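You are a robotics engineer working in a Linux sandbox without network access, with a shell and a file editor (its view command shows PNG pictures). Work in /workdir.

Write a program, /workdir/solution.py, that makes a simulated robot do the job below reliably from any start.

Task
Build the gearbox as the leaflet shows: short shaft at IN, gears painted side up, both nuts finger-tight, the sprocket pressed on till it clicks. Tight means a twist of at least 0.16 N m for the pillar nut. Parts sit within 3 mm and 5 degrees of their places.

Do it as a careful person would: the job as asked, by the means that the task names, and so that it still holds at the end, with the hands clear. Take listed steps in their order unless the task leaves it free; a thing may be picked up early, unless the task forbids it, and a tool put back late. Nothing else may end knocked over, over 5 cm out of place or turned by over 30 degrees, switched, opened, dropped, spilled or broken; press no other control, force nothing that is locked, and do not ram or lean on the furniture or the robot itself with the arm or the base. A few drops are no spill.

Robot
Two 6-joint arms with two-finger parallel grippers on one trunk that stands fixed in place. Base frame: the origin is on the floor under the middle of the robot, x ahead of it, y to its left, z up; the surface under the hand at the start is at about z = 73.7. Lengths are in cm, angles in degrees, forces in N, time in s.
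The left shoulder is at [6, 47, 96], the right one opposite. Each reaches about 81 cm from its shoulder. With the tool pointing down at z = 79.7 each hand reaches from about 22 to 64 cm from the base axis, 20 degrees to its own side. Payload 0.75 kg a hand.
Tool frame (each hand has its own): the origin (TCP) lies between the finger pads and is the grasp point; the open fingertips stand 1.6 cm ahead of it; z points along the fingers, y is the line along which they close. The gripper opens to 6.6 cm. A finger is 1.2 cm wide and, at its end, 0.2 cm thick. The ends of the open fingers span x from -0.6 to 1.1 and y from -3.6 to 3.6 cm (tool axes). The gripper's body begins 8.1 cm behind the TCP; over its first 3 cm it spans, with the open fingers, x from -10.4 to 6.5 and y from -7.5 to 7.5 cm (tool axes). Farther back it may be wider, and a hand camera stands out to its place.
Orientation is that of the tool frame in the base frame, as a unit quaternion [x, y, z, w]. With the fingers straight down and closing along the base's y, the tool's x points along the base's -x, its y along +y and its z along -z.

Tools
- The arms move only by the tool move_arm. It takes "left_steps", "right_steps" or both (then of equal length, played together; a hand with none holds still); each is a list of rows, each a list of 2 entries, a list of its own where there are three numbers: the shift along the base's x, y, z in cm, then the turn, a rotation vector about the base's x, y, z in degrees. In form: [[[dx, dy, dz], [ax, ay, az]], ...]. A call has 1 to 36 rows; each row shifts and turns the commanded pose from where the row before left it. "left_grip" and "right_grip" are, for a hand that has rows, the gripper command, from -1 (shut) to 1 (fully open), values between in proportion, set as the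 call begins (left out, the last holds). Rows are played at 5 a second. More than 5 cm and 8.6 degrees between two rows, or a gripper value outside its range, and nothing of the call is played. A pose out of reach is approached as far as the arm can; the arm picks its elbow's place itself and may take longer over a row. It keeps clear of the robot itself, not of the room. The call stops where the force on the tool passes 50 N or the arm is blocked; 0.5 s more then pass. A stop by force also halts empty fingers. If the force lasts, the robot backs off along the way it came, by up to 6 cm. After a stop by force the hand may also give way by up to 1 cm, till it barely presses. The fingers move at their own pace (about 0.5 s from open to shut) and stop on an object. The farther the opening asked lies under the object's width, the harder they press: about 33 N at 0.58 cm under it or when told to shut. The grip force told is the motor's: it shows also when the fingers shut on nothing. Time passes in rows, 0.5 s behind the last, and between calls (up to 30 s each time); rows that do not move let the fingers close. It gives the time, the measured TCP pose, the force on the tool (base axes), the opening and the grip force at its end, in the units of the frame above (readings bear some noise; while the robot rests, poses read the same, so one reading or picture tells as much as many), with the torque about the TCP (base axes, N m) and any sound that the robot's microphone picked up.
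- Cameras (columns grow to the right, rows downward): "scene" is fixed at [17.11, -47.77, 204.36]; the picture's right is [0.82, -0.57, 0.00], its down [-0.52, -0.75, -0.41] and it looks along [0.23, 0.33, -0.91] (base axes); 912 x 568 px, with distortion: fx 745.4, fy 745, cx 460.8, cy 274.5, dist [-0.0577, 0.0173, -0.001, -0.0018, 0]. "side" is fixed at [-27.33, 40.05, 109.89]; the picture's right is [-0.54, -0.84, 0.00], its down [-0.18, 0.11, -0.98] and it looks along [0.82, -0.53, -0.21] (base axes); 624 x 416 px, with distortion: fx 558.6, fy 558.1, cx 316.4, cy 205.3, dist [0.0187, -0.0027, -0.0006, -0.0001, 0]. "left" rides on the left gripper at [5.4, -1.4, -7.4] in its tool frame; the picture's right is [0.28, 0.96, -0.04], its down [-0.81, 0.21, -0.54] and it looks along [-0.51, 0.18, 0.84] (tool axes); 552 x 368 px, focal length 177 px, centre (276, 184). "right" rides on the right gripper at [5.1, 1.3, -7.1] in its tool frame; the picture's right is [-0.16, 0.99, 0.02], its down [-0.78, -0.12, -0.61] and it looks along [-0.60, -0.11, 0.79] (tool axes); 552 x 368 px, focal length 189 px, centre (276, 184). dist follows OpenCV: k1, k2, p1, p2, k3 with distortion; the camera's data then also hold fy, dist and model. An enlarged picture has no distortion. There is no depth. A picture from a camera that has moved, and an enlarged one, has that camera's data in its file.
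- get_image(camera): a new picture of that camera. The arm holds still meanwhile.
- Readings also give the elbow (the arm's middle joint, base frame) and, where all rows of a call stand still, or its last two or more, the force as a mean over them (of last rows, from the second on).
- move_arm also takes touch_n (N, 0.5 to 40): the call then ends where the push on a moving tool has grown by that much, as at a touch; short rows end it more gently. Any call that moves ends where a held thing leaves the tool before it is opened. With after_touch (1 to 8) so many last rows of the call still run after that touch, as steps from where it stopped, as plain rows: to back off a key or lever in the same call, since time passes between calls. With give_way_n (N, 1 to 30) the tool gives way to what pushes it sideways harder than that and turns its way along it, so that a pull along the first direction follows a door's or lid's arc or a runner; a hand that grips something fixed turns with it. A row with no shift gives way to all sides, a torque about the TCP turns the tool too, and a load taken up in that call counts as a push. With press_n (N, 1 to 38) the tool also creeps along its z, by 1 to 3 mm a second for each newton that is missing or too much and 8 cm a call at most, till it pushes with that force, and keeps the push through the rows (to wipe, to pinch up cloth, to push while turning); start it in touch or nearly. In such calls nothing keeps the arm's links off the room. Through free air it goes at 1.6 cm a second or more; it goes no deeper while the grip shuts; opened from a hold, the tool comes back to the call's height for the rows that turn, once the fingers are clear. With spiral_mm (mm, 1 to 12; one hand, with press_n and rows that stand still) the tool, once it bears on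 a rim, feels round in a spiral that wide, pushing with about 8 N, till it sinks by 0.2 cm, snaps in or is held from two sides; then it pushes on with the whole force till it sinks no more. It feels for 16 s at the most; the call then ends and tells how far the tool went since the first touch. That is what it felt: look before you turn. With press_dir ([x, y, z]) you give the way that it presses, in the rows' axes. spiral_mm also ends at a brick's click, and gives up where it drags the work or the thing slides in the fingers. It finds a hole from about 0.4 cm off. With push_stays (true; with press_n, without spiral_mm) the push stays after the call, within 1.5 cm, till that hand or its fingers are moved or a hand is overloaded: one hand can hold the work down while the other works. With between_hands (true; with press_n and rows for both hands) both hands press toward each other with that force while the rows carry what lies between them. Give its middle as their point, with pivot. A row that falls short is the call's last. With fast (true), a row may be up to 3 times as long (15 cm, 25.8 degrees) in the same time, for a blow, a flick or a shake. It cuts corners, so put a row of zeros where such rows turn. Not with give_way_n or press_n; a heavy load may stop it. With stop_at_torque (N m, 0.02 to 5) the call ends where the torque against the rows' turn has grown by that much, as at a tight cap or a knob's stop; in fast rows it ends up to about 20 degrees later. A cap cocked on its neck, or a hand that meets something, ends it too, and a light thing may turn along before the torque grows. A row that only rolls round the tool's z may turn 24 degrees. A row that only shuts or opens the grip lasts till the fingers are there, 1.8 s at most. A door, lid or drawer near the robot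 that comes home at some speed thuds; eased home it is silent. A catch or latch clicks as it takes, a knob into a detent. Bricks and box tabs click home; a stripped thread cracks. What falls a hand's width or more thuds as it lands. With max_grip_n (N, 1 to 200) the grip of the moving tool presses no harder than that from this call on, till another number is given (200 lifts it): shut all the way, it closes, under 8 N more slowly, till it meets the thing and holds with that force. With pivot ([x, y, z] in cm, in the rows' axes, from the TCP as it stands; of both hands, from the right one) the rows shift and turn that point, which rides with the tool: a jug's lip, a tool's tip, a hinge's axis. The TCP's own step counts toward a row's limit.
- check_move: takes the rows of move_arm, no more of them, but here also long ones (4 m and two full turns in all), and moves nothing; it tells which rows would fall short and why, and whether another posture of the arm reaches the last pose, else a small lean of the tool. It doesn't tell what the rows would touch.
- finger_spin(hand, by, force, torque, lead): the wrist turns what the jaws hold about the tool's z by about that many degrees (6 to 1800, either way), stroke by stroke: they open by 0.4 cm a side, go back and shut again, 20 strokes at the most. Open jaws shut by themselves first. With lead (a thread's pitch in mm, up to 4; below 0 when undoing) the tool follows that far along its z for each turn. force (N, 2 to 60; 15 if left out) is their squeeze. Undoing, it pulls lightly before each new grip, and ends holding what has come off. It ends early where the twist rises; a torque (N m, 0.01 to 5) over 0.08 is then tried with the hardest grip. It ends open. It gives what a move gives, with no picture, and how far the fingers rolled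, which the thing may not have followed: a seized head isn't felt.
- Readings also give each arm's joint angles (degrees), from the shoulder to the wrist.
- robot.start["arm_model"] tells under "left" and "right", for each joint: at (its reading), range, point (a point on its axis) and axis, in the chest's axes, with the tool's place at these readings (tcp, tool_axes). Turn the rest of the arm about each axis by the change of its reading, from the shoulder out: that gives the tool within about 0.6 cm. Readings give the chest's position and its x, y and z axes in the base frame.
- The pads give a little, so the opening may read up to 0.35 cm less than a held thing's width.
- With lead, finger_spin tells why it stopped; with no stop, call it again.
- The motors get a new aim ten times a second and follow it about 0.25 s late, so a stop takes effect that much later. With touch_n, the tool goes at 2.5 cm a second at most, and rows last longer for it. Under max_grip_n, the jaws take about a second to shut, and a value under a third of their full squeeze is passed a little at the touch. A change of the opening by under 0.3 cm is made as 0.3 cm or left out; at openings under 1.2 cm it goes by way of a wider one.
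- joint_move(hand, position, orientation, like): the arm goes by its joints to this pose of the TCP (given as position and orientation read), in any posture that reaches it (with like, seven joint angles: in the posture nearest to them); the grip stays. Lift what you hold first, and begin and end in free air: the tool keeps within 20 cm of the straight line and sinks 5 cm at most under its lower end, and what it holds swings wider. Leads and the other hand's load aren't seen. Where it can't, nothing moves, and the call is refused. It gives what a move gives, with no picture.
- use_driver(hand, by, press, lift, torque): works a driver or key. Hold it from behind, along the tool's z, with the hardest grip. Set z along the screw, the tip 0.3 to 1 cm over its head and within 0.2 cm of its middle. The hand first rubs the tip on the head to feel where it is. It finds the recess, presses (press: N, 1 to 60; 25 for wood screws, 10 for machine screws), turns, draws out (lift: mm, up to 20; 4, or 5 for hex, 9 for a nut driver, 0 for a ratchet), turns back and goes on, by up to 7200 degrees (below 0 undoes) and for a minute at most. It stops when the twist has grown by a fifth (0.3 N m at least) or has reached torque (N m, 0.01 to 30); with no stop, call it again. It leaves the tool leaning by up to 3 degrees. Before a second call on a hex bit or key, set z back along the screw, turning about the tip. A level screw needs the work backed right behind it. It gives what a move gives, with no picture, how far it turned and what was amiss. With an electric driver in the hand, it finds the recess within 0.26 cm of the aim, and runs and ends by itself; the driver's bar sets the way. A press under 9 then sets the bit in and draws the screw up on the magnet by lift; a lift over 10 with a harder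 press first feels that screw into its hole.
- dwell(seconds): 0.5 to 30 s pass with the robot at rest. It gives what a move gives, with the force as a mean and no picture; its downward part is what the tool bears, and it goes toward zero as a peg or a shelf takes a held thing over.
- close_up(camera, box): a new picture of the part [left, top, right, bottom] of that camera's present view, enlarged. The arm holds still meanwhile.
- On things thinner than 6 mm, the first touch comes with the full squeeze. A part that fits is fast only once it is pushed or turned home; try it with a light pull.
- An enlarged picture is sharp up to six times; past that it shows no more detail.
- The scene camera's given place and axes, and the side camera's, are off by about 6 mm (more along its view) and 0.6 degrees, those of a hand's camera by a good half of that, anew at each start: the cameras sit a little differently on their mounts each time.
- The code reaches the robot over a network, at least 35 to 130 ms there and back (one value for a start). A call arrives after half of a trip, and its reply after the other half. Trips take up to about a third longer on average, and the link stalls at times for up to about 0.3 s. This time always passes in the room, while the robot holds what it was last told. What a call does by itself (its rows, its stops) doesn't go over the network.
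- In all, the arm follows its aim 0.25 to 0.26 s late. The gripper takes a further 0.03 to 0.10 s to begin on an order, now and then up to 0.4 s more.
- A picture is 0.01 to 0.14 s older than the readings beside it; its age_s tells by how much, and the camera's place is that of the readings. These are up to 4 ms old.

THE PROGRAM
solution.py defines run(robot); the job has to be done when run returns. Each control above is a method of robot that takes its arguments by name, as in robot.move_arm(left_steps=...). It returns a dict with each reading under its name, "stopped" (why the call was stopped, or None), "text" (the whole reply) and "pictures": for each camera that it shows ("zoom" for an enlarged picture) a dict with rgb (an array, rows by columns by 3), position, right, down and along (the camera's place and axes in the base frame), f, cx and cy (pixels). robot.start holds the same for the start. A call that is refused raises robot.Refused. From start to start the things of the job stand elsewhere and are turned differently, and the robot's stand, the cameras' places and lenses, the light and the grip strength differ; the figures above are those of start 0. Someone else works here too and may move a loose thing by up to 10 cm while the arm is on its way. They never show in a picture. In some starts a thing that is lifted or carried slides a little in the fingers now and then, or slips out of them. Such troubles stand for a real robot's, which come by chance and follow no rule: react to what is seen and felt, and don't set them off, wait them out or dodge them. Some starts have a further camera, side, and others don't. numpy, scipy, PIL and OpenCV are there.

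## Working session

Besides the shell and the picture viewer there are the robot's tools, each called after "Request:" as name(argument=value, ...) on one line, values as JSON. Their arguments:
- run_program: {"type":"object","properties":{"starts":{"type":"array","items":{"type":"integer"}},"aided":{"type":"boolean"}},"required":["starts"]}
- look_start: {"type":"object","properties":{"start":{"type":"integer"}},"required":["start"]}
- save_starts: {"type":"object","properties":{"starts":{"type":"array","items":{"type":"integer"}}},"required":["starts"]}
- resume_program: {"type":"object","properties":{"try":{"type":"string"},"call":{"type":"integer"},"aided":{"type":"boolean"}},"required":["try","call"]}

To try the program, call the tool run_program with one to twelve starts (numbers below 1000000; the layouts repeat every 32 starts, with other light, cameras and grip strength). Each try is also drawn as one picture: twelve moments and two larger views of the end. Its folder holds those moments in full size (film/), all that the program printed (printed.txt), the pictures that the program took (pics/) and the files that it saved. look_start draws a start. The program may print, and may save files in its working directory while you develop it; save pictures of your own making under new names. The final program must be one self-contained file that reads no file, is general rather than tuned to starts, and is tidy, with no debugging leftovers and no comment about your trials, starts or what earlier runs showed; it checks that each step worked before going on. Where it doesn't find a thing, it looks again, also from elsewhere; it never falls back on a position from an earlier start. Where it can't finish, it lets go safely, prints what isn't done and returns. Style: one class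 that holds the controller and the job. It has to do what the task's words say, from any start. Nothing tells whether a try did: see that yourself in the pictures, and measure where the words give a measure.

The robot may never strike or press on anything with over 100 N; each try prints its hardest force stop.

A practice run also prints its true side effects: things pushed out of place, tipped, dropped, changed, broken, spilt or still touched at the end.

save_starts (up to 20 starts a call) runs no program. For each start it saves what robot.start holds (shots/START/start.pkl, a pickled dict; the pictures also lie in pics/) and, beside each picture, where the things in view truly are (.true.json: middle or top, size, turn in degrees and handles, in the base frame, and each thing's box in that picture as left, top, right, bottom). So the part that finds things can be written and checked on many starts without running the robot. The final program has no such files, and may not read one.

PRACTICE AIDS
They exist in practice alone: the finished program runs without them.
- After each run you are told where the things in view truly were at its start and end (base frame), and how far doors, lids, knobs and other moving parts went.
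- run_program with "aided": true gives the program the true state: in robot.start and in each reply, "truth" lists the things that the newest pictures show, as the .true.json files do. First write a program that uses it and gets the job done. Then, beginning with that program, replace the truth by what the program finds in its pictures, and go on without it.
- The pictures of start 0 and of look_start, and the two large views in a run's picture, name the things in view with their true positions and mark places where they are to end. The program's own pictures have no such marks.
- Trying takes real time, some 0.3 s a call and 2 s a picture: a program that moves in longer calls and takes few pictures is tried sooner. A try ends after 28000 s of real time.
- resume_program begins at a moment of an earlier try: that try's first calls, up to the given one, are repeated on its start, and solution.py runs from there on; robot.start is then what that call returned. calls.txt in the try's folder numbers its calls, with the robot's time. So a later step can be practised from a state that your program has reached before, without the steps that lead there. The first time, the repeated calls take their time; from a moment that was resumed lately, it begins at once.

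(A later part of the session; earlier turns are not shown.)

```bash
cd /workdir && cat src/40_motion* src/45_sight*
```

```text
BENCH = pose((48, -2, 74))
NIP = np.array([0.25, 0, 1.634])
HEEL = np.array([-0.186, 0, 1.634])
STIFFNESS = np.array([1.7, 2.5, 4.0, 0.45, 0.7, 0.36])
PARKED = np.array([88, -25, 115, 0, 90, 60.0])
WAITING = np.array([-8, -25, 112, 15, 70, 100.0])
PLATFORM = solid(-2, 0, 1.5, 0, 84.2, (20, 60))
LOOKOUTS = [(4, 18, 0), (-12, 18, 0), (-14, 0, 0), (-12, -22, 0), (4, -22, 0), (7, -2, 0)]
PUSH_FITS = ("bearing", "nut", "sprocket")
AWKWARD = 5.0
LEAD = 0.125 / 360
TIGHT = 0.16


def leaning(place, toward, lean):
    """The tool's pose with its fingertips at a place, pointing down and leaning toward a heading."""
    return pose(place) @ about_z(toward) @ about_y(-lean) @ np.diag([1.0, -1, -1, 1]) @ pose(-NIP)


class Setback(Exception):
    pass


class GearboxBuilder:
    def __init__(self, robot):
        self.robot = robot
        self.state = robot.start
        self.arms = [self.describe_arm(hand) for hand in SIDE]
        self.housing, self.scale = BENCH, 0.965
        self.doubt = np.diag(np.square([1, 1, 1, 1.5, 0.02] + 2 * [0.8, 0.8, 0.8, 2.2, 2.2, 2.2, 0, 0.3, 0.3, 0.3, 0.2, 0]))
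        self.scene, self.fixtures, self.clutter = None, [], np.zeros((0, 8))
        self.able, self.busy, self.clicked = [], None, False
        kinds = [(shaft_kind("short shaft", 8.45), IN, 1.0), (shaft_kind("long shaft", 10.05), OUT, 1.0),
                 (gear_kind("small red gear", 22, RED), IN, 3.5), (gear_kind("large red gear", 38, RED), OUT, 3.5),
                 (gear_kind("large yellow gear", 36, YELLOW), IN, 4.9),
                 (gear_kind("small yellow gear", 24, YELLOW), OUT, 4.9),
                 (gear_kind("small blue gear", 25, BLUE), IN, 6.3), (gear_kind("large blue gear", 35, BLUE), OUT, 6.3),
                 (bearing_kind(), IN, 7.7), (bearing_kind(), OUT, 7.7), (plate_kind(), 0, PILLAR_TOP),
                 (nut_kind(), STUD, 9.5), (nut_kind(), -STUD, 9.5), (sprocket_kind(), OUT, 9.75)]
        self.parts = [Record(**vars(kind), seat=np.array([0, y, z]), frame=None, stage="loose") for kind, y, z in kinds]

    # ------------------------------------------------------------------ arms

    def call(self, name, **arguments):
        reply = getattr(self.robot, name)(**arguments)
        if "left_position" in reply:
            self.state = reply
        self.clicked |= bool(re.search(r"heard:.*(snap|click)", reply["text"]))
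        return reply

    def describe_arm(self, hand):
        model = self.robot.start["arm_model"][hand]
        points = np.array(model["point"])
        arm = Record(
            hand=hand, side=SIDE[hand], shoulder=points[1] + self.state["chest position"],
            limits=np.delete(model["range"], 2, 0), upper=length(points[3] - points[1]),
            fore=length(points[5] - points[3]), wrist=length(model["tcp"] - points[5]), crank=11.23,
            errors=np.r_[np.zeros(7), 0.2, np.zeros(4)], bias=np.zeros(6), slack=np.zeros(6), push=0.0,
            held=None, hold=None, lens=None, adrift=True)
        arm.mount = inverse(self.reading(arm)) @ view_of(self.robot.start["pictures"][hand]).frame
        arm.command = self.reading(arm)
        return arm

    def anchor(self, arm):
        """Sets the arm's commanded pose anew, which is not known at the start or after a stop."""
        aim = raised(self.reading(arm), 1.0)
        try:
            reply = self.call("joint_move", hand=arm.hand, position=aim[:3, 3].tolist(),
                              orientation=Rotation.from_matrix(aim[:3, :3]).as_quat().tolist(),
                              like=list(self.state[arm.hand + "_joint angles"]))
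        except self.robot.Refused:
            self.note("anchor refused")
            return
        if not reply["stopped"]:
            arm.command, arm.adrift = aim, False

    def reading(self, arm):
        axes = Rotation.from_quat(self.state[arm.hand + "_orientation"]).as_matrix()
        return pose(self.state[arm.hand + "_position"], axes)

    def opening(self, arm):
        return self.state[arm.hand + "_opening"]

    def motors(self, arm):
        solved = self.solve(arm, self.reading(arm))
        return np.delete(self.state[arm.hand + "_joint angles"], 2) if solved is None else solved

    def angles(self, arm):
        """The true joint angles: those of the motors, with the measured errors added."""
        motors = self.motors(arm)
        return motors + arm.errors[:6] + arm.errors[6:] * self.loads(arm, motors)

    def tool(self, arm):
        return self.forward(arm, self.angles(arm))

    @staticmethod
    def links(arm, angles):
        """Frames of the shoulder, elbow, wrist and tool."""
        shoulder = pose(arm.shoulder) @ about_z(-arm.side * angles[0])
        elbow = shoulder @ about_y(angles[1] + arm.crank) @ pose(UP * arm.upper)
        wrist = elbow @ about_y(angles[2] - arm.crank) @ pose(UP * arm.fore) @ about_z(-arm.side * angles[3])
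        tool = wrist @ about_y(angles[4]) @ pose(UP * arm.wrist) @ about_z(-arm.side * angles[5])
        return shoulder, elbow, wrist, tool

    def forward(self, arm, angles):
        return self.links(arm, angles)[3]

    @staticmethod
    def solve(arm, tool):
        """Joint angles that put the tool at a pose, or None beyond reach."""
        wrist = tool[:3, 3] - arm.wrist * tool[:3, 2] - arm.shoulder
        span = length(wrist)
        if not 8 < span < arm.upper + arm.fore:
            return None
        bend = np.arccos((span ** 2 - arm.upper ** 2 - arm.fore ** 2) / (2 * arm.upper * arm.fore))
        rise = np.arccos((span ** 2 + arm.upper ** 2 - arm.fore ** 2) / (2 * arm.upper * span))
        upper, bend = np.degrees([np.arccos(wrist[2] / span) - rise, bend])
        rest = (about_z(heading(wrist)) @ about_y(upper + bend)).T @ tool
        return np.array([-arm.side * heading(wrist), upper - arm.crank, bend + arm.crank,
                         -arm.side * heading(rest[:2, 2]), np.degrees(np.arccos(np.clip(rest[2, 2], -1, 1))),
                         -arm.side * heading([-rest[2, 0], rest[2, 1]])])

    def loads(self, arm, angles):
        """The share of its greatest load that the arm's weight puts on each joint."""
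        shoulder, elbow, wrist, tool = self.links(arm, angles)
        upper, fore, hand = (np.cross(UP, b[:3, 3] - a[:3, 3])
                             for a, b in ((shoulder, elbow), (elbow, wrist), (wrist, tool)))
        return np.array([0, (upper + 0.7 * fore + 0.22 * hand) @ shoulder[:3, 1] / 50,
                         (fore + 0.32 * hand) @ shoulder[:3, 1] / 32,
                         -arm.side * hand @ wrist[:3, 2] / 20, hand @ wrist[:3, 1] / 20, 0])

    def give(self, arm, angles):
        """How far each joint sags under the arm's weight, and the half width of its friction band."""
        loads = self.loads(arm, angles)
        return loads * [0, 1.43, 0.7, 0.4, 0.24, 0], np.array([0.27, 0.2 + 0.67 * abs(loads[1]), 0.35, 0.17, 0.12, 0.25])

    def strain(self, arm, angles, push):
        """How far the joints must be aimed past their places to push down with so many newtons."""
        shoulder, elbow, wrist, tool = self.links(arm, angles)
        axes = np.array([-arm.side * UP, shoulder[:3, 1], elbow[:3, 1],
                         -arm.side * wrist[:3, 2], wrist[:3, 1], -arm.side * tool[:3, 2]])
        levers = carry(tool, NIP) - [frame[:3, 3] for frame in (shoulder, shoulder, elbow, wrist, wrist, tool)]
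        return -push * np.cross(axes, levers)[:, 2] / 100 / STIFFNESS

    def aim_for(self, arm, angles):
        """The pose to command for some joint angles: past them by as much as sag, friction and effort hold back."""
        sag, band = self.give(arm, angles)
        motors = angles - arm.errors[:6] - arm.errors[6:] * self.loads(arm, angles)
        return self.forward(arm, motors - sag - arm.bias + band * arm.slack + self.strain(arm, angles, arm.push))

    def play(self, arm, path, grip=None, free=True, push=0.0, **options):
        """Moves the joints along a path while the downward push grows or fades; tells whether the twist stopped it."""
        previous, rows = self.angles(arm), []
        for angles, arm.push in zip(path, np.linspace(arm.push, push, len(path) + 1)[1:]):
            arm.slack = np.clip(0.5 * arm.slack + (angles - previous) / 0.08, -1, 1)
            aim = self.aim_for(arm, angles)
            shift, swing = aim[:3, 3] - arm.command[:3, 3], turn_of(aim @ inverse(arm.command))
            pieces = int(max(length(shift) / 4.8, length(swing) / 8.4)) + 1
            rows += [[(shift / pieces).tolist(), (swing / pieces).tolist()]] * pieces
            previous, arm.command = angles, aim
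        for first in range(0, len(rows), 36):
            if self.send(arm, rows[first:first + 36], grip, **options):
                return True
        if free and not push and not arm.adrift:
            miss, band = self.angles(arm) - previous, self.give(arm, previous)[1]
            beyond = miss - band * arm.slack - np.clip(miss - band * arm.slack, -band, band)
            arm.bias = np.clip(arm.bias + 0.5 * np.where(np.abs(arm.slack) > 0.9, miss, beyond), -1.6, 1.6)
        return False

    def send(self, arm, rows, grip, **options):
        if grip is not None:
            options[arm.hand + "_grip"] = float(np.clip(grip / 3.3 - 1, -1, 1))
        stop = self.call("move_arm", **{arm.hand + "_steps": rows}, **options)["stopped"]
        if stop:
            arm.slack, arm.push, arm.adrift = np.zeros(6), 0.0, True
            arm.command = self.aim_for(arm, self.angles(arm))
            if "torque grew" not in stop:
                raise Setback(stop)
        return bool(stop)

    @staticmethod
    def sweep(start, end):
        count = int(np.abs(end - start) @ [1.6, 1.4, 1.0, 0.7, 0.7, 0.7] / 7) + 2
        return [start + share * (end - start) for share in np.linspace(0, 1, count + 1)[1:]]

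    def joints_for(self, arm, tool):
        """Joint angles for a pose, which is leaned about the fingertips if it lies just beyond reach."""
        wrist = tool[:3, 3] - arm.wrist * tool[:3, 2] - arm.shoulder
        axis = np.cross(tool[:3, 2], wrist / length(wrist))
        lean = np.degrees(axis * max(length(wrist) + 0.3 - arm.upper - arm.fore, 0) / (arm.wrist * axis @ axis))
        angles = self.solve(arm, tool @ pose(NIP, turn(lean @ tool[:3, :3])) @ pose(-NIP))
        if angles is None or length(lean) > 5:
            raise Setback("a move is out of reach")
        return angles

    def straight(self, arm, start, end, step=1.0):
        count = int(max(length(end[:3, 3] - start[:3, 3]) / step, length(turn_of(end @ inverse(start))) / 5)) + 1
        return [self.joints_for(arm, between(start, end, share)) for share in np.linspace(0, 1, count + 1)[1:]]

    def slide_to(self, arm, target, step=1.0, **options):
        """Moves the tool along a straight line."""
        return self.play(arm, self.straight(arm, self.tool(arm), target, step), **options)

    def miss(self, arm, target, point=NIP):
        return carry(self.tool(arm), point) - carry(target, point)

    def settle_at(self, arm, target, beside=0.1, above=0.1, point=NIP, tries=5):
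        """Corrects the tool's pose in free air until a point that rides with it is where it should be."""
        for _ in range(tries):
            miss = self.miss(arm, target, point)
            if length(miss[:2]) < beside and abs(miss[2]) < above:
                return
            self.slide_to(arm, target)

    def set_grip(self, arm, width):
        self.send(arm, [[[0, 0, 0], [0, 0, 0]]] * 2, width)

    # ------------------------------------------------------------------ hand cameras

    def solids(self, skip=None, stages=("loose", "fitted")):
        """The housing and the parts at rest, in the base frame."""
        groups = [set_up(HOUSING_SOLIDS, self.housing, self.scale)]
        groups += [set_up(part.solids, part.frame, self.scale) for part in self.parts
                   if part is not skip and part.stage in stages and part.frame is not None]
        return np.vstack(groups)

    def model_of(self, edges, own=(), frame=None, others=()):
        """The edge model of a thing at true size, less what it or the other solids hide."""
        def model(eye):
            rows = in_sight(edges(eye / self.scale), eye / self.scale, own) * ([self.scale] * 3 + [1] * 6)
            return in_sight(rows, eye, set_up(others, inverse(frame), 1)) if len(others) else rows
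        return model

    def camera(self, arm):
        return self.tool(arm) @ arm.mount

    def snap(self, arm, place=None, radius=3.0):
        """A picture of the hand camera, enlarged around a place if one is given."""
        if place is None:
            arm.lens = view_of(self.call("get_image", camera=arm.hand)["pictures"][arm.hand])
            return arm.lens
        point = carry(inverse(self.camera(arm)), place)
        size = np.array(arm.lens.masked.shape[::-1])
        half = size * np.clip(arm.lens.focal[1] * radius * length(point) / point[2] ** 2 / size[1], 1 / 12, 1 / 2)
        middle = np.clip(project(arm.lens, point), half, size - half)
        box = [int(edge) for edge in np.r_[middle - half, middle + half]]
        return view_of(self.call("close_up", camera=arm.hand, box=box)["pictures"]["zoom"])

    def views_of(self, arm, place, radius):
        """A wide and an enlarged picture, without what the fingers hide."""
        views = [self.snap(arm), self.snap(arm, place, radius)]
        frame, opening = inverse(arm.mount), self.opening(arm)
        for sign in (1, -1):
            for points in ([finger_corners(opening, sign, back) for back in (0, 6)], finger_root(opening, sign)):
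                views = [masking(view, carry(frame, points), length(carry(frame, NIP)) - 1.1) for view in views]
        return views

    def measure_mount(self, arm):
        """Finds where the camera truly sits on the hand, from the outline of the open fingers."""
        self.snap(arm)
        view = self.snap(arm, carry(self.tool(arm), UP), 3.6)
        rows, prior = finger_edges(self.opening(arm)), inverse(arm.mount)
        shifts = [np.zeros(3), *(0.4 * np.eye(3)), *(-0.4 * np.eye(3))]
        fit = max((fit_edges([view], lambda eye: rows, pose(shift) @ prior, [0.3] * 6, (30, 20, 12, 8, 5, 3, 2), prior)
                   for shift in shifts), key=lambda fit: fit.support)
        self.note("mount", arm.hand, fit.support, (fit.frame @ arm.mount)[:3, 3])
        if fit.support > 0.75:
            arm.mount = inverse(fit.frame)
        return fit.support > 0.75

    def sight_housing(self, arm, views, rough=False):
        """Matches the housing in the pictures and refines the housing's pose, its scale and the arm's errors."""
        model = self.model_of(housing_edges, (), self.housing, self.solids(stages=("fitted",)))
        guess = inverse(self.camera(arm)) @ self.housing
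        if rough:
            guess = self.search(views[:1], model, guess, 2.7, 3.5, 12.5, 0.2, np.arange(-9, 10, 1.5))[0].frame
        fit = fit_edges(views[:1], model, guess, [1, 1, 1, 4, 4, 4], (8, 6, 4, 3) if rough else (5, 4, 3))
        fit = fit_edges(views, model, fit.frame, [1, 1, 1, 4, 4, 4], (3, 2))
        self.note("housing", arm.hand, "%.2f" % fit.support, fit.count, (inverse(guess) @ fit.frame)[:3, 3], turn_of(inverse(guess) @ fit.frame))
        if fit.count > 200 and fit.support <= 0.6 and not rough:
            return self.sight_housing(arm, views, rough=True)
        return fit.count > 70 and fit.support > 0.6 and self.learn(arm, fit)

    def learn(self, arm, fit):
        """One step of a Kalman filter over the housing's pose, the kit's scale and the joints' errors."""
        motors = self.motors(arm)
        loads = self.loads(arm, motors)
        own = slice(5, 17) if arm.side > 0 else slice(17, 29)

        def mismatch(change, wobble=np.zeros(6)):
            errors = arm.errors + change[own]
            tool = self.forward(arm, motors + errors[:6] + errors[6:] * loads) @ pose(wobble[:3], turn(wobble[3:]))
            expected = inverse(tool @ arm.mount) @ pose(change[:3]) @ self.housing @ about_z(change[3])
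            expected[:3, 3] /= 1 + change[4] / self.scale
            gap = inverse(fit.frame) @ expected
            return np.r_[gap[:3, 3], turn_of(gap)]

        change = np.zeros(len(self.doubt))
        for _ in range(2):
            gap = mismatch(change)
            slopes = np.array([mismatch(change + nudge) - gap for nudge in 1e-4 * np.eye(len(change))]).T / 1e-4
            shake = np.array([mismatch(change, wobble) - gap for wobble in np.diag([0.025] * 3 + [0.1] * 3)]).T
            expected = slopes @ self.doubt @ slopes.T + shake @ shake.T + 4 * fit.spread
            gain = self.doubt @ slopes.T @ np.linalg.inv(expected)
            gap -= slopes @ change
            change = -gain @ gap
        self.note("learn", "%.1f" % (gap @ np.linalg.solve(expected, gap)), self.housing[:3, 3], "%.4f" % self.scale)
        if gap @ np.linalg.solve(expected, gap) > 150:
            return False
        self.doubt = self.doubt - gain @ expected @ gain.T
        self.doubt[own, own] += np.diag([0.0001] * 3 + [0.0004] * 3 + [0] * 6)
        self.housing = pose(change[:3]) @ self.housing @ about_z(change[3])
        self.scale += change[4]
        for each, errors in zip(self.arms, change[5:].reshape(2, -1)):
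            each.errors = each.errors + errors
        return True

    @staticmethod
    def search(views, model, frame, level, reach, size, step, yaws=(0,)):
        """Slides a model over the plane that it stands on."""
        return matches(plan_of(views, frame @ pose(UP * level), reach + size, step), model, level, reach, yaws)

    def colour_of(self, views, part, frame):
        """The colour of a part's upper face, if it stands at a pose in the camera's frame."""
        points = carry(frame, circle(*part.face)[:, :3] * self.scale)
        colours = np.vstack([sample(view.image, project(view, points))[visible(view, points)] for view in views])
        return np.median(colours, 0) if len(colours) else np.zeros(3)

    def judge(self, views, part, found):
        """Marks down the matches of a part that have another colour."""
        for match in found:
            match.score *= 1 if paint_of(self.colour_of(views, part, match.frame)) == part.paint else 0.45
        return sorted(found, key=lambda match: -match.score)

    def calibrate(self, arm):
        """Looks at the housing from several postures to learn the arm's errors."""
        outward = heading(self.housing[:3, 3] - arm.shoulder)
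        mounted, sightings = False, 0
        for toward, lean, x, y, z in ((-35, 30, -6, 6, 16), (-75, 35, -9, 3, 20), (-25, 25, 2, 8, 15),
                                      (-30, 40, -5, -6, 15), (30, 30, -2, 0, 15), (70, 35, -8, 8, 18),
                                      (-50, 30, -4, 10, 17), (-20, 35, -8, 0, 17), (-60, 25, 0, 4, 16)):
            place = carry(self.housing, [x, arm.side * y, 0])
            tool = self.hover(arm, leaning(place, outward + arm.side * toward, lean), z)
            if sightings >= 6 or self.awkwardness(arm, tool) == np.inf:
                continue
            self.reach_for(arm, tool, grip=6.6)
            mounted = mounted or self.measure_mount(arm)
            if mounted:
                sightings += self.sight_housing(arm, self.views_of(arm, carry(self.housing, UP * 3), 10), rough=True)
        return sightings >= 3

    def look(self, arm, place, radius):
        """Takes pictures of a place, and refreshes the held part's pose and the calibration with them."""
        views = free = self.views_of(arm, place, radius)
        if arm.held:
            self.check_hold(arm, views)
            free = [masking(view, carry(inverse(arm.mount) @ arm.hold, self.outline(arm.held))) for view in views]
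        self.sight_housing(arm, free)
        return views

    def spot(self, arm, part, reach):
        """Finds a standing part within some reach of where it is thought to be."""
        level, size = part.height * self.scale, self.size_of(part)
        views = self.look(arm, carry(part.frame, UP * level), size + reach + 0.3)
        model = self.model_of(part.edges, part.solids, part.frame, np.vstack([self.solids(part), *self.fixtures]))
        yaws = np.arange(-6, 7, 2) if part.shape == "plate" else np.arange(0, part.period or 1, 4)
        found = self.search(views, model, inverse(self.camera(arm)) @ part.frame, level, reach, size + 1, 0.05, yaws)
        best = self.judge(views, part, found)[0]
        fit = fit_edges(views[1:], model, best.frame, [1, 1, 0.3, 0.001, 0.001, 5], (5, 4, 3, 2))
        self.note("spot", part.name, "%.2f %.2f" % (best.score, fit.support), fit.count, (self.camera(arm) @ fit.frame)[:3, 3], (self.camera(arm) @ fit.frame - part.frame)[:3, 3])
        if best.score < 0.4 or fit.support < 0.5:
            raise Setback(f"the {part.name} is not where it was")
        part.frame = self.camera(arm) @ fit.frame

    def check_hold(self, arm, views):
        """Measures how the held part sits; it counts as tilted in the fingers only where that fits clearly better."""
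        part, local = arm.held, pose(-NIP) @ arm.hold
        edges = self.model_of(part.edges, part.solids)
        prior = inverse(arm.mount) @ pose(NIP)

        def refit(freedom, start=np.eye(4)):
            return fit_edges(views, lambda eye: moved(edges(carry(inverse(local), eye)), local), prior @ start, freedom,
                             (14, 10, 7, 4, 3, 2), prior)

        fit = firm = refit([0.2, 0.1, 0.2, 0.3, 0.3, 1.5] if part.shape != "plate" else [0.3, 0.1, 0.3, 0.25, 2, 0.25])
        starts = [np.eye(4)]
        if firm.support < 0.7:
            starts += [pose(shift) for shift in np.array([[1, 0, 0], [-1, 0, 0], [0, 0, 1], [0, 0, -1]]) * 0.5]
            starts += [about_y(angle) for angle in (-20, -8, 8, 20)]
        loose = max((refit([0.6, 0.15, 0.6, 3, 12, 4], start) for start in starts), key=lambda fit: fit.support)
        if loose.support > firm.support + 0.08:
            fit = loose
        arm.hold = arm.mount @ fit.frame @ local
        self.note("hold", "%.2f %.2f" % (firm.support, loose.support), fit.count, (inverse(prior) @ fit.frame)[:3, 3], turn_of(inverse(prior) @ fit.frame), turn_of(inverse(prior) @ loose.frame), self.truly(part, self.tool(arm) @ arm.hold))
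        if fit.support < 0.4 or self.opening(arm) < part.width * self.scale - 0.55:
            raise Setback(f"the {part.name} has slipped")

    def height_over_seat(self, arm, part):
        """How far over its seat a part stands, as the hand camera sees it; None if it isn't there."""
        seat, entry = self.seat_of(part), self.entry_height(part)
        views = self.look(arm, carry(seat, UP * part.height * self.scale), self.size_of(part) + 1.2)
        fits = []
        for height in np.arange(0, entry + 0.3, 0.5):
            model = self.model_of(part.edges, part.solids, raised(seat, height), self.solids(part))
            frame = inverse(self.camera(arm)) @ raised(seat, height)
            yaws = np.arange(0, part.period if part.shape == "sprocket" else 1, 4)
            level, size = part.height * self.scale, self.size_of(part)
            guess = self.search(views, model, frame, level, 0.3, size + 1, 0.05, yaws)[0].frame
            fits.append(fit_edges(views[1:], model, guess, [0.1, 0.1, 0.4, 0.3, 0.3, 2], (6, 4, 3, 2)))
            if fits[-1].support > 0.85:
                break
        fit = max(fits, key=lambda fit: fit.support)
        offset = (inverse(seat) @ self.camera(arm) @ fit.frame)[:3, 3]
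        self.note("seen", part.name, "%.2f" % fit.support, fit.count, offset, self.truly(part, self.camera(arm) @ fit.frame))
        return offset[2] if fit.support > 0.5 and length(offset[:2]) < 0.35 else None

    def note(self, *things):
        pass

    def truly(self, *things):
        pass
```

```bash
cd /workdir && cat src/47_survey* src/50_plan*
```

```text
    # ------------------------------------------------------------------ survey of the table

    def overview(self):
        """Parks the arms and takes a scene picture."""
        for arm in sorted(self.arms, key=lambda arm: arm is not self.busy):
            if np.abs(self.angles(arm) - PARKED).max() > 10:
                self.travel(arm, PARKED)
        self.busy = None
        return view_of(self.call("get_image", camera="scene")["pictures"]["scene"])

    def scan(self):
        """A scene picture, and enlarged ones of the table around the housing."""
        whole = self.overview()
        size = np.array(whole.masked.shape[::-1])
        table = np.mgrid[-27:24, -48:42, :1].reshape(3, -1).T
        pixels = project(whole, carry(inverse(whole.frame) @ self.housing, table))
        corners = [size * index * 2 // 9 for index in np.ndindex(4, 4)]
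        boxes = [np.r_[corner, corner + size // 3].tolist() for corner in corners
                 if (np.abs(pixels - corner - size / 6) < size / 7).all(1).any()]
        return [whole] + [view_of(self.call("close_up", camera="scene", box=box)["pictures"]["zoom"]) for box in boxes]

    def peer(self, place, height):
        """Brings a hand camera high over a place, with the fingers behind it; gives the arm."""
        options = []
        for arm in self.able:
            balls = gripper_balls(6.6, arm.mount[:3, 3]) + [0, 0, 0, 1]
            for toward in range(0, 360, 10):
                tool = self.hover(arm, leaning(place - 3 * about_z(toward)[:3, 0], toward, 32), height)
                away = length((carry(tool, NIP) - place)[:2])
                options.append((self.rate(arm, [tool], balls, self.obstacles()) + 0.2 * away, arm, tool))
        _, arm, tool = min(options, key=lambda option: option[0])
        self.reach_for(arm, tool, grip=6.6)
        return arm

    def find_housing(self):
        """Looks for the housing with the scene camera, and failing that with each hand's camera."""
        model = self.model_of(housing_edges, HOUSING_SOLIDS)
        for arm in (None, *self.arms):
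            if arm:
                self.reach_for(arm, leaning(carry(BENCH, (-8, 16 * arm.side, 28)), -60 * arm.side, 35), grip=6.6)
            view = self.snap(arm) if arm else self.overview()
            table = inverse(view.frame) @ BENCH
            best = max((self.search([view], model, table @ pose((x, y, 0)), 2.7, 12, 12.5, 0.3, range(-48, 49, 4))[0]
                        for x in (-10, 14) for y in range(-48, 49, 24)), key=lambda match: match.score)
            self.note("scene housing", "%.2f" % best.score, (view.frame @ best.frame)[:3, 3])
            if best.score > 0.34:
                self.housing = view.frame @ best.frame
                return
        raise Setback("the housing is nowhere to be seen")

    def align_scene(self, views):
        """Ties the scene camera to the housing, once the housing's pose and scale are measured."""
        model = self.model_of(housing_edges, HOUSING_SOLIDS)
        guess = self.search(views, model, inverse(views[0].frame) @ self.housing, 2.7, 5, 12.5, 0.15, (-1, 0, 1))[0]
        fit = fit_edges(views, model, guess.frame, [1, 1, 0.1, 0.05, 0.05, 2], (5, 4, 3))
        self.note("scene", guess.score, fit.support)
        self.scene = fit.frame

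    def holder_matches(self, views, frame):
        model = self.model_of(holder_edges, HOLDER_SOLIDS)
        found = [self.search(views, model, frame @ pose((0, y, 0)), 2.5, 14, 6, 0.12, (-3, 0, 3)) for y in (-22, 22)]
        return sorted(sum(found, []), key=lambda match: -match.score)

    def find_shafts(self, views, frame):
        """Finds the holder, and tells its shafts apart by their heights and by the short one being the darker."""
        best = self.holder_matches(views, frame)[0]
        fit = fit_edges(views, self.model_of(holder_edges, HOLDER_SOLIDS), best.frame, [1, 1, 0.2, 0.001, 0.001, 3], (4, 3, 2))
        sockets = [fit.frame @ pose(np.multiply(socket, self.scale)) for socket in SOCKETS]

        def likeness(order):
            shapes = [self.search(views, self.model_of(shaft.edges, shaft.solids), socket, shaft.height * self.scale,
                                  0.25, 5, 0.06)[0].score for shaft, socket in zip(self.parts, order)]
            dark, light = (self.colour_of(views, shaft, socket).sum() for shaft, socket in zip(self.parts, order))
            self.note("holder", best.score, fit.support, shapes, dark, light)
            return sum(shapes) + 0.5 * (light - dark) / (light + dark + 1)

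        if best.score > 0.4 and fit.support > 0.55:
            self.fixtures.append(set_up(HOLDER_SOLIDS, self.housing @ inverse(frame) @ fit.frame, self.scale))
            for shaft, socket in zip(self.parts, max(sockets, sockets[::-1], key=likeness)):
                shaft.frame = self.housing @ inverse(frame) @ socket
        else:
            self.note("no holder", best.score, fit.support)

    def find_holder(self, views):
        """Has a hand camera look at the likeliest places of the holder, then at the rest of the table."""
        likely = [(inverse(self.scene) @ match.frame)[:3, 3] for match in self.holder_matches(views, self.scene)[:2]]
        for place in carry(self.housing, likely + LOOKOUTS):
            arm = self.peer(place, 17)
            self.find_shafts(self.look(arm, place + 3 * UP, 8), inverse(self.camera(arm)) @ self.housing)
            if self.parts[0].frame is not None:
                return
        raise Setback("the shafts are nowhere to be seen")

    def find_leaflet(self, view, beside):
        """A leaflet's foot is the long line at the back of the table at which the picture turns brightest."""
        feet = []
        for yaw in range(-30, 31, 2):
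            plan = plan_of([view], self.scene @ pose((15, beside, 0)) @ about_z(yaw), (12, 40), 0.3)
            white = plan.image.min(-1)
            rise = (np.clip(white[3:] - white[:-3], 0, 60) - 25) * (plan.seen[3:] & plan.seen[:-3])
            rise = ndimage.uniform_filter1d(rise, 136, axis=1, mode="constant")
            feet.append((rise.max(), plan.frame @ pose(plan.grid[1:-2].reshape(-1, 3)[rise.argmax()])))
        rise, foot = max(feet, key=lambda foot: foot[0])
        self.note("leaflet", rise, carry(inverse(self.scene) @ foot, [[0, 20.5, 0], [0, -20.5, 0]])[:, :2].round().tolist())
        if rise > 4:
            self.fixtures.append(set_up(LEAFLET_SOLIDS, self.housing @ inverse(self.scene) @ foot, 1))

    def find_clutter(self, views):
        """Marks the places where the picture has corners that no known thing accounts for."""
        plan = plan_of(views, self.scene @ pose((-3, -12, 0)), (19, 38), 0.2)
        tensor = ndimage.gaussian_filter(np.einsum("aijc,bijc->ijab", plan.slopes, plan.slopes), (2, 2, 0, 0))
        busy = ndimage.maximum_filter(np.linalg.eigvalsh(tensor)[..., 0] > 30, 3)[::5, ::5]
        camera = self.housing @ inverse(self.scene)
        known = np.vstack([self.solids(), *self.fixtures]) + solid(0, 0, 1.3, -1, 0.8)
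        places = in_sight(carry(camera @ plan.frame, plan.grid[::5, ::5][busy]), camera[:3, 3], known)
        self.clutter = np.array([solid(x, y, 0.4, z, z + 3) for x, y, z in places]).reshape(-1, 8)

    def find_parts(self, views, frame, wanted):
        """Looks for the wanted parts lying flat on the table; `frame` is the housing's pose in the camera's frame."""
        kinds = {part.name: part for part in wanted if part.shape != "shaft"}
        sightings = []
        for x, y in np.mgrid[-19:14:16, -40:25:16].reshape(2, -1).T:
            fine, coarse = (plan_of(views, frame @ pose((x, y, 1.2)), half, step) for half, step in ((11, 0.08), (17, 0.2)))
            for kind in kinds.values() if fine.seen.any() else ():
                found = matches(coarse if kind.shape == "plate" else fine, self.model_of(kind.edges, kind.solids),
                                1.2, 8, np.arange(0, kind.period or 1, 4))
                sightings += [(match.score, kind.name, self.housing @ inverse(frame) @ match.frame)
                              for match in self.judge(views, kind, [match for match in found if match.score > 0.4])]
        for part in wanted:
            part.frame = part.frame if part.shape == "shaft" else None
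        for score, name, place in sorted(sightings, key=lambda sighting: -sighting[0]):
            part = next((part for part in wanted if part.name == name and part.frame is None), None)
            room = outside(np.vstack([self.solids()[1:], *self.fixtures]), place[:3, 3])[0].min()
            if part and room > 0.6 and score > (0.6 if part.shape in ("gear", "bearing") else 0.46):
                part.frame = place
                self.note("found", name, "%.2f" % score, self.truly(part, place))

    def survey(self, views):
        """Finds all loose parts in the scene pictures, and those that don't show there with the hand cameras."""
        loose = [part for part in self.parts if part.stage == "loose"]
        self.find_parts(views, self.scene, loose)
        self.find_clutter(views)
        for place in carry(self.housing, LOOKOUTS):
            missing = [part for part in loose if part.frame is None]
            if missing:
                arm = self.peer(place, 17)
                self.find_parts(self.look(arm, place, 12), inverse(self.camera(arm)) @ self.housing, missing)

    # ------------------------------------------------------------------ planning

    def obstacles(self, skip=None):
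        return np.vstack([self.solids(skip), set_up([RIB_SOLID], self.housing, self.scale), PLATFORM, *self.fixtures])

    def clearance(self, arm, balls, tool, obstacles):
        """The least gap that the forearm and some balls that ride with the tool leave to obstacles and table."""
        wrist = tool[:3, 3] - arm.wrist * tool[:3, 2]
        elbow = (wrist + arm.shoulder) / 2 + UP * np.sqrt(max(arm.fore ** 2 - length(wrist - arm.shoulder) ** 2 / 4, 0))
        points = np.vstack([carry(tool, balls[:, :3]), np.linspace(wrist, elbow, 7)[1:5]])
        radii = np.r_[balls[:, 3], [3.5] * 4]
        beside, above = outside(obstacles[outside(obstacles, tool[:3, 3])[0] < 30], points[:, None])
        gaps = np.hypot(np.maximum(beside, 0), np.maximum(above, 0)) + np.minimum(np.maximum(beside, above), 0)
        floor = np.where(radii > 0.1, points[:, 2] - self.housing[2, 3], 9)
        return (np.minimum(gaps.min(1, initial=9), floor) - radii).min()

    def awkwardness(self, arm, tool):
        """A cost that grows as a pose nears the joints' limits, the stretched elbow or the stretched wrist."""
        angles = self.solve(arm, tool)
        if angles is None:
            return np.inf
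        motors = angles - arm.errors[:6]
        least = np.maximum(arm.limits[:, 0], [-180, -180, 22, -150, 10, -180])
        room = np.r_[motors - least, arm.limits[:, 1] - motors]
        return np.inf if room.min() < 4 else np.sum((8 / room) ** 2) + 0.6 * (angles[5] < 0)

    def rate(self, arm, tools, balls, obstacles):
        """The cost of passing through some poses.  Clutter, whose height is a guess, only adds to it."""
        cost = max(self.awkwardness(arm, tool) for tool in (tools[0], tools[-1]))
        gap = min(self.clearance(arm, balls, tool, obstacles) for tool in tools) if cost < np.inf else -1
        if gap < -0.4:
            return np.inf
        for extra, weight in ((0, 8), (4, 2)):
            cost += weight * np.clip(0.5 - self.clearance(arm, balls, tools[0], self.clutter + solid(0, 0, 0, 0, extra)), 0, 2)
        return cost + 0.25 / (max(gap, 0) + 0.12) - 30 * min(gap, 0)

    @staticmethod
    def hover(arm, tool, height):
        """The tool raised by a height, and drawn toward the shoulder as far as the reach demands."""
        tool = raised(tool, height)
        wrist = tool[:3, 3] - arm.wrist * tool[:3, 2] - arm.shoulder
        excess = max(0, length(wrist[:2]) - np.sqrt((arm.upper + arm.fore - 0.5) ** 2 - wrist[2] ** 2))
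        return pose(-excess * wrist * [1, 1, 0] / length(wrist[:2])) @ tool

    def aloft(self, arm, tool):
        """The tool raised until it clears the gearbox, and so does what it holds."""
        lowest = carry(tool @ arm.hold, self.outline(arm.held))[:, 2].min() if arm.held else carry(tool, NIP)[2]
        return self.hover(arm, tool, max(0, self.housing[2, 3] + 13.5 - lowest))

    def travel(self, arm, target, grip=None):
        """Swings the arm to joint angles, by way of raised poses where the direct way is not clear."""
        if arm.adrift:
            self.anchor(arm)
        balls = gripper_balls(max(self.opening(arm), grip or 0), arm.mount[:3, 3])
        if arm.held:
            balls = np.vstack([balls, np.insert(carry(arm.hold, self.outline(arm.held)), 3, 0.5, 1)])
        obstacles = np.vstack([self.obstacles(), self.clutter + solid(0, 0, 0, 0, 5)])
        ends, routes = [self.angles(arm), target], []
        for lift, tuck in ((0, 0), (4, 0), (8, 0), (8, 10), (14, 10), (14, 25), (25, 35)):
            stops = [ends[0]] + [end + [0, -lift - 0.5 * tuck, tuck, 0, 0, 0] for end in ends if lift] + [target]
            path = [angles for start, end in zip(stops, stops[1:]) for angles in self.sweep(start, end)]
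            gaps = [self.clearance(arm, balls, self.forward(arm, angles), obstacles) for angles in ends[:1] + path]
            routes.append((min(gaps), path))
            if min(gaps) >= min(2.0, 0.8 * gaps[0], 0.8 * gaps[-1]):
                break
        gap, path = max(routes, key=lambda route: route[0])
        self.note("travel", arm.hand, len(routes), "%.1f" % gap, len(path))
        self.play(arm, path, grip)

    def reach_for(self, arm, tool, grip=None):
        """Brings a hand to a pose in free air, after the other one has made way."""
        if self.busy is not None and self.busy is not arm:
            self.travel(self.busy, WAITING)
        self.busy = arm
        self.travel(arm, self.joints_for(arm, tool), grip)

    def outline(self, part):
        """Points on the rims of a part's solids."""
        rims = [oblong(half_x, half_y, z, trim=-0.3, counts=(3, 12)) if half_x else circle(radius, z, count=12)
                for _, _, radius, low, high, half_x, half_y, _ in part.solids for z in (low, high)]
        return np.vstack(rims)[:, :3] * self.scale

    def size_of(self, part):
        return length(self.outline(part)[:, :2]).max()

    def seat_of(self, part):
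        return self.housing @ pose(part.seat * self.scale)

    def entry_height(self, part):
        """How far over its seat a part first meets what it goes on or into."""
        top = DECK if part.shape == "shaft" else {IN: 9.45, OUT: 11.05}.get(part.seat[1], STUD_TOP)
        return (top - part.seat[2]) * self.scale

    def best_grasp(self, arm, part, frame, lean, rise, slack):
        """The cheapest pose for holding a part that stands at a frame, with room to rise straight up."""
        width = part.width * self.scale
        balls = np.vstack([gripper_balls(opening, arm.mount[:3, 3]) for opening in (width, min(6.6, width + slack))])
        obstacles = self.obstacles(part)
        headings = heading(frame[:3, 1]) + np.arange(0, 360, 180 if part.shape == "plate" else 5)
        tools = [leaning(carry(frame, UP * part.nip * self.scale), toward, lean) for toward in headings]
        costs = [self.rate(arm, [raised(tool, height) for height in np.linspace(0, rise, 3)], balls, obstacles)
                 for tool in tools]
        return min(costs) + ((lean - 28) / 12) ** 2 / 2, tools[np.argmin(costs)]

    def choose(self, part, start, end, rise):
        """The hand and lean that best suit both a part's place and the place that it is to go to."""
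        options = [Record(cost=np.inf)]
        for lean in (30, 24, 35, 17, 40, 10, 46, 53, 60):
            for arm in self.able if min(option.cost for option in options) > ((lean - 28) / 12) ** 2 + 0.8 else ():
                taking, grasp = self.best_grasp(arm, part, start, lean, 3.0, 1.2)
                if taking < np.inf:
                    placing = self.best_grasp(arm, part, end, lean, rise, 0.6)[0]
                    options.append(Record(cost=taking + 1.5 * placing, arm=arm, lean=lean, grasp=grasp))
        return min(options, key=lambda option: option.cost)

    def plan_for(self, part, start):
        return self.choose(part, start, self.seat_of(part), self.entry_height(part) + 1.3)

    def free_spots(self, part):
        """Places on the table in front of the housing with room for a part; the most central first."""
        obstacles = np.vstack([self.obstacles(part), self.clutter])
        spots = [self.housing @ pose((x, y, 0)) for x in np.arange(-19, -8, 2.5) for y in range(-21, 22, 3)]
        spots = [spot for spot in spots if outside(obstacles, carry(spot, self.outline(part))[:, None])[0].min() > 2.2]
        return sorted(spots, key=lambda spot: max(length(spot[:3, 3] - arm.shoulder) for arm in self.able))

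    def plan_strokes(self, nut):
        """The hand, lean and range of headings that allow the longest strokes on a nut."""
        seat, obstacles, options = self.seat_of(nut), self.obstacles(nut), []
        for arm in self.able:
            balls = gripper_balls(3.4, arm.mount[:3, 3])
            headings = heading(seat[:3, 3] - arm.shoulder) + np.arange(5, 360, 5)
            for lean in (0, -12, -19, -26, -32, -38, -44):
                tools = [leaning(carry(seat, UP * 0.6), toward, lean) for toward in headings]
                runs, count = ndimage.label([self.rate(arm, [tool, raised(tool, 2)], balls, obstacles) < 4 for tool in tools])
                for run in (headings[runs == k + 1] for k in range(count)):
                    span = min(300, (run[-1] - run[0] - 24) // 60 * 60)
                    options.append(Record(arm=arm, lean=lean, span=span, first=run.mean() + span / 2 + 12))
        best = max(options, key=lambda option: option.span + option.lean, default=Record(span=0))
        if best.span < 60:
            raise Setback("the nut is out of reach for turning")
        return best
```

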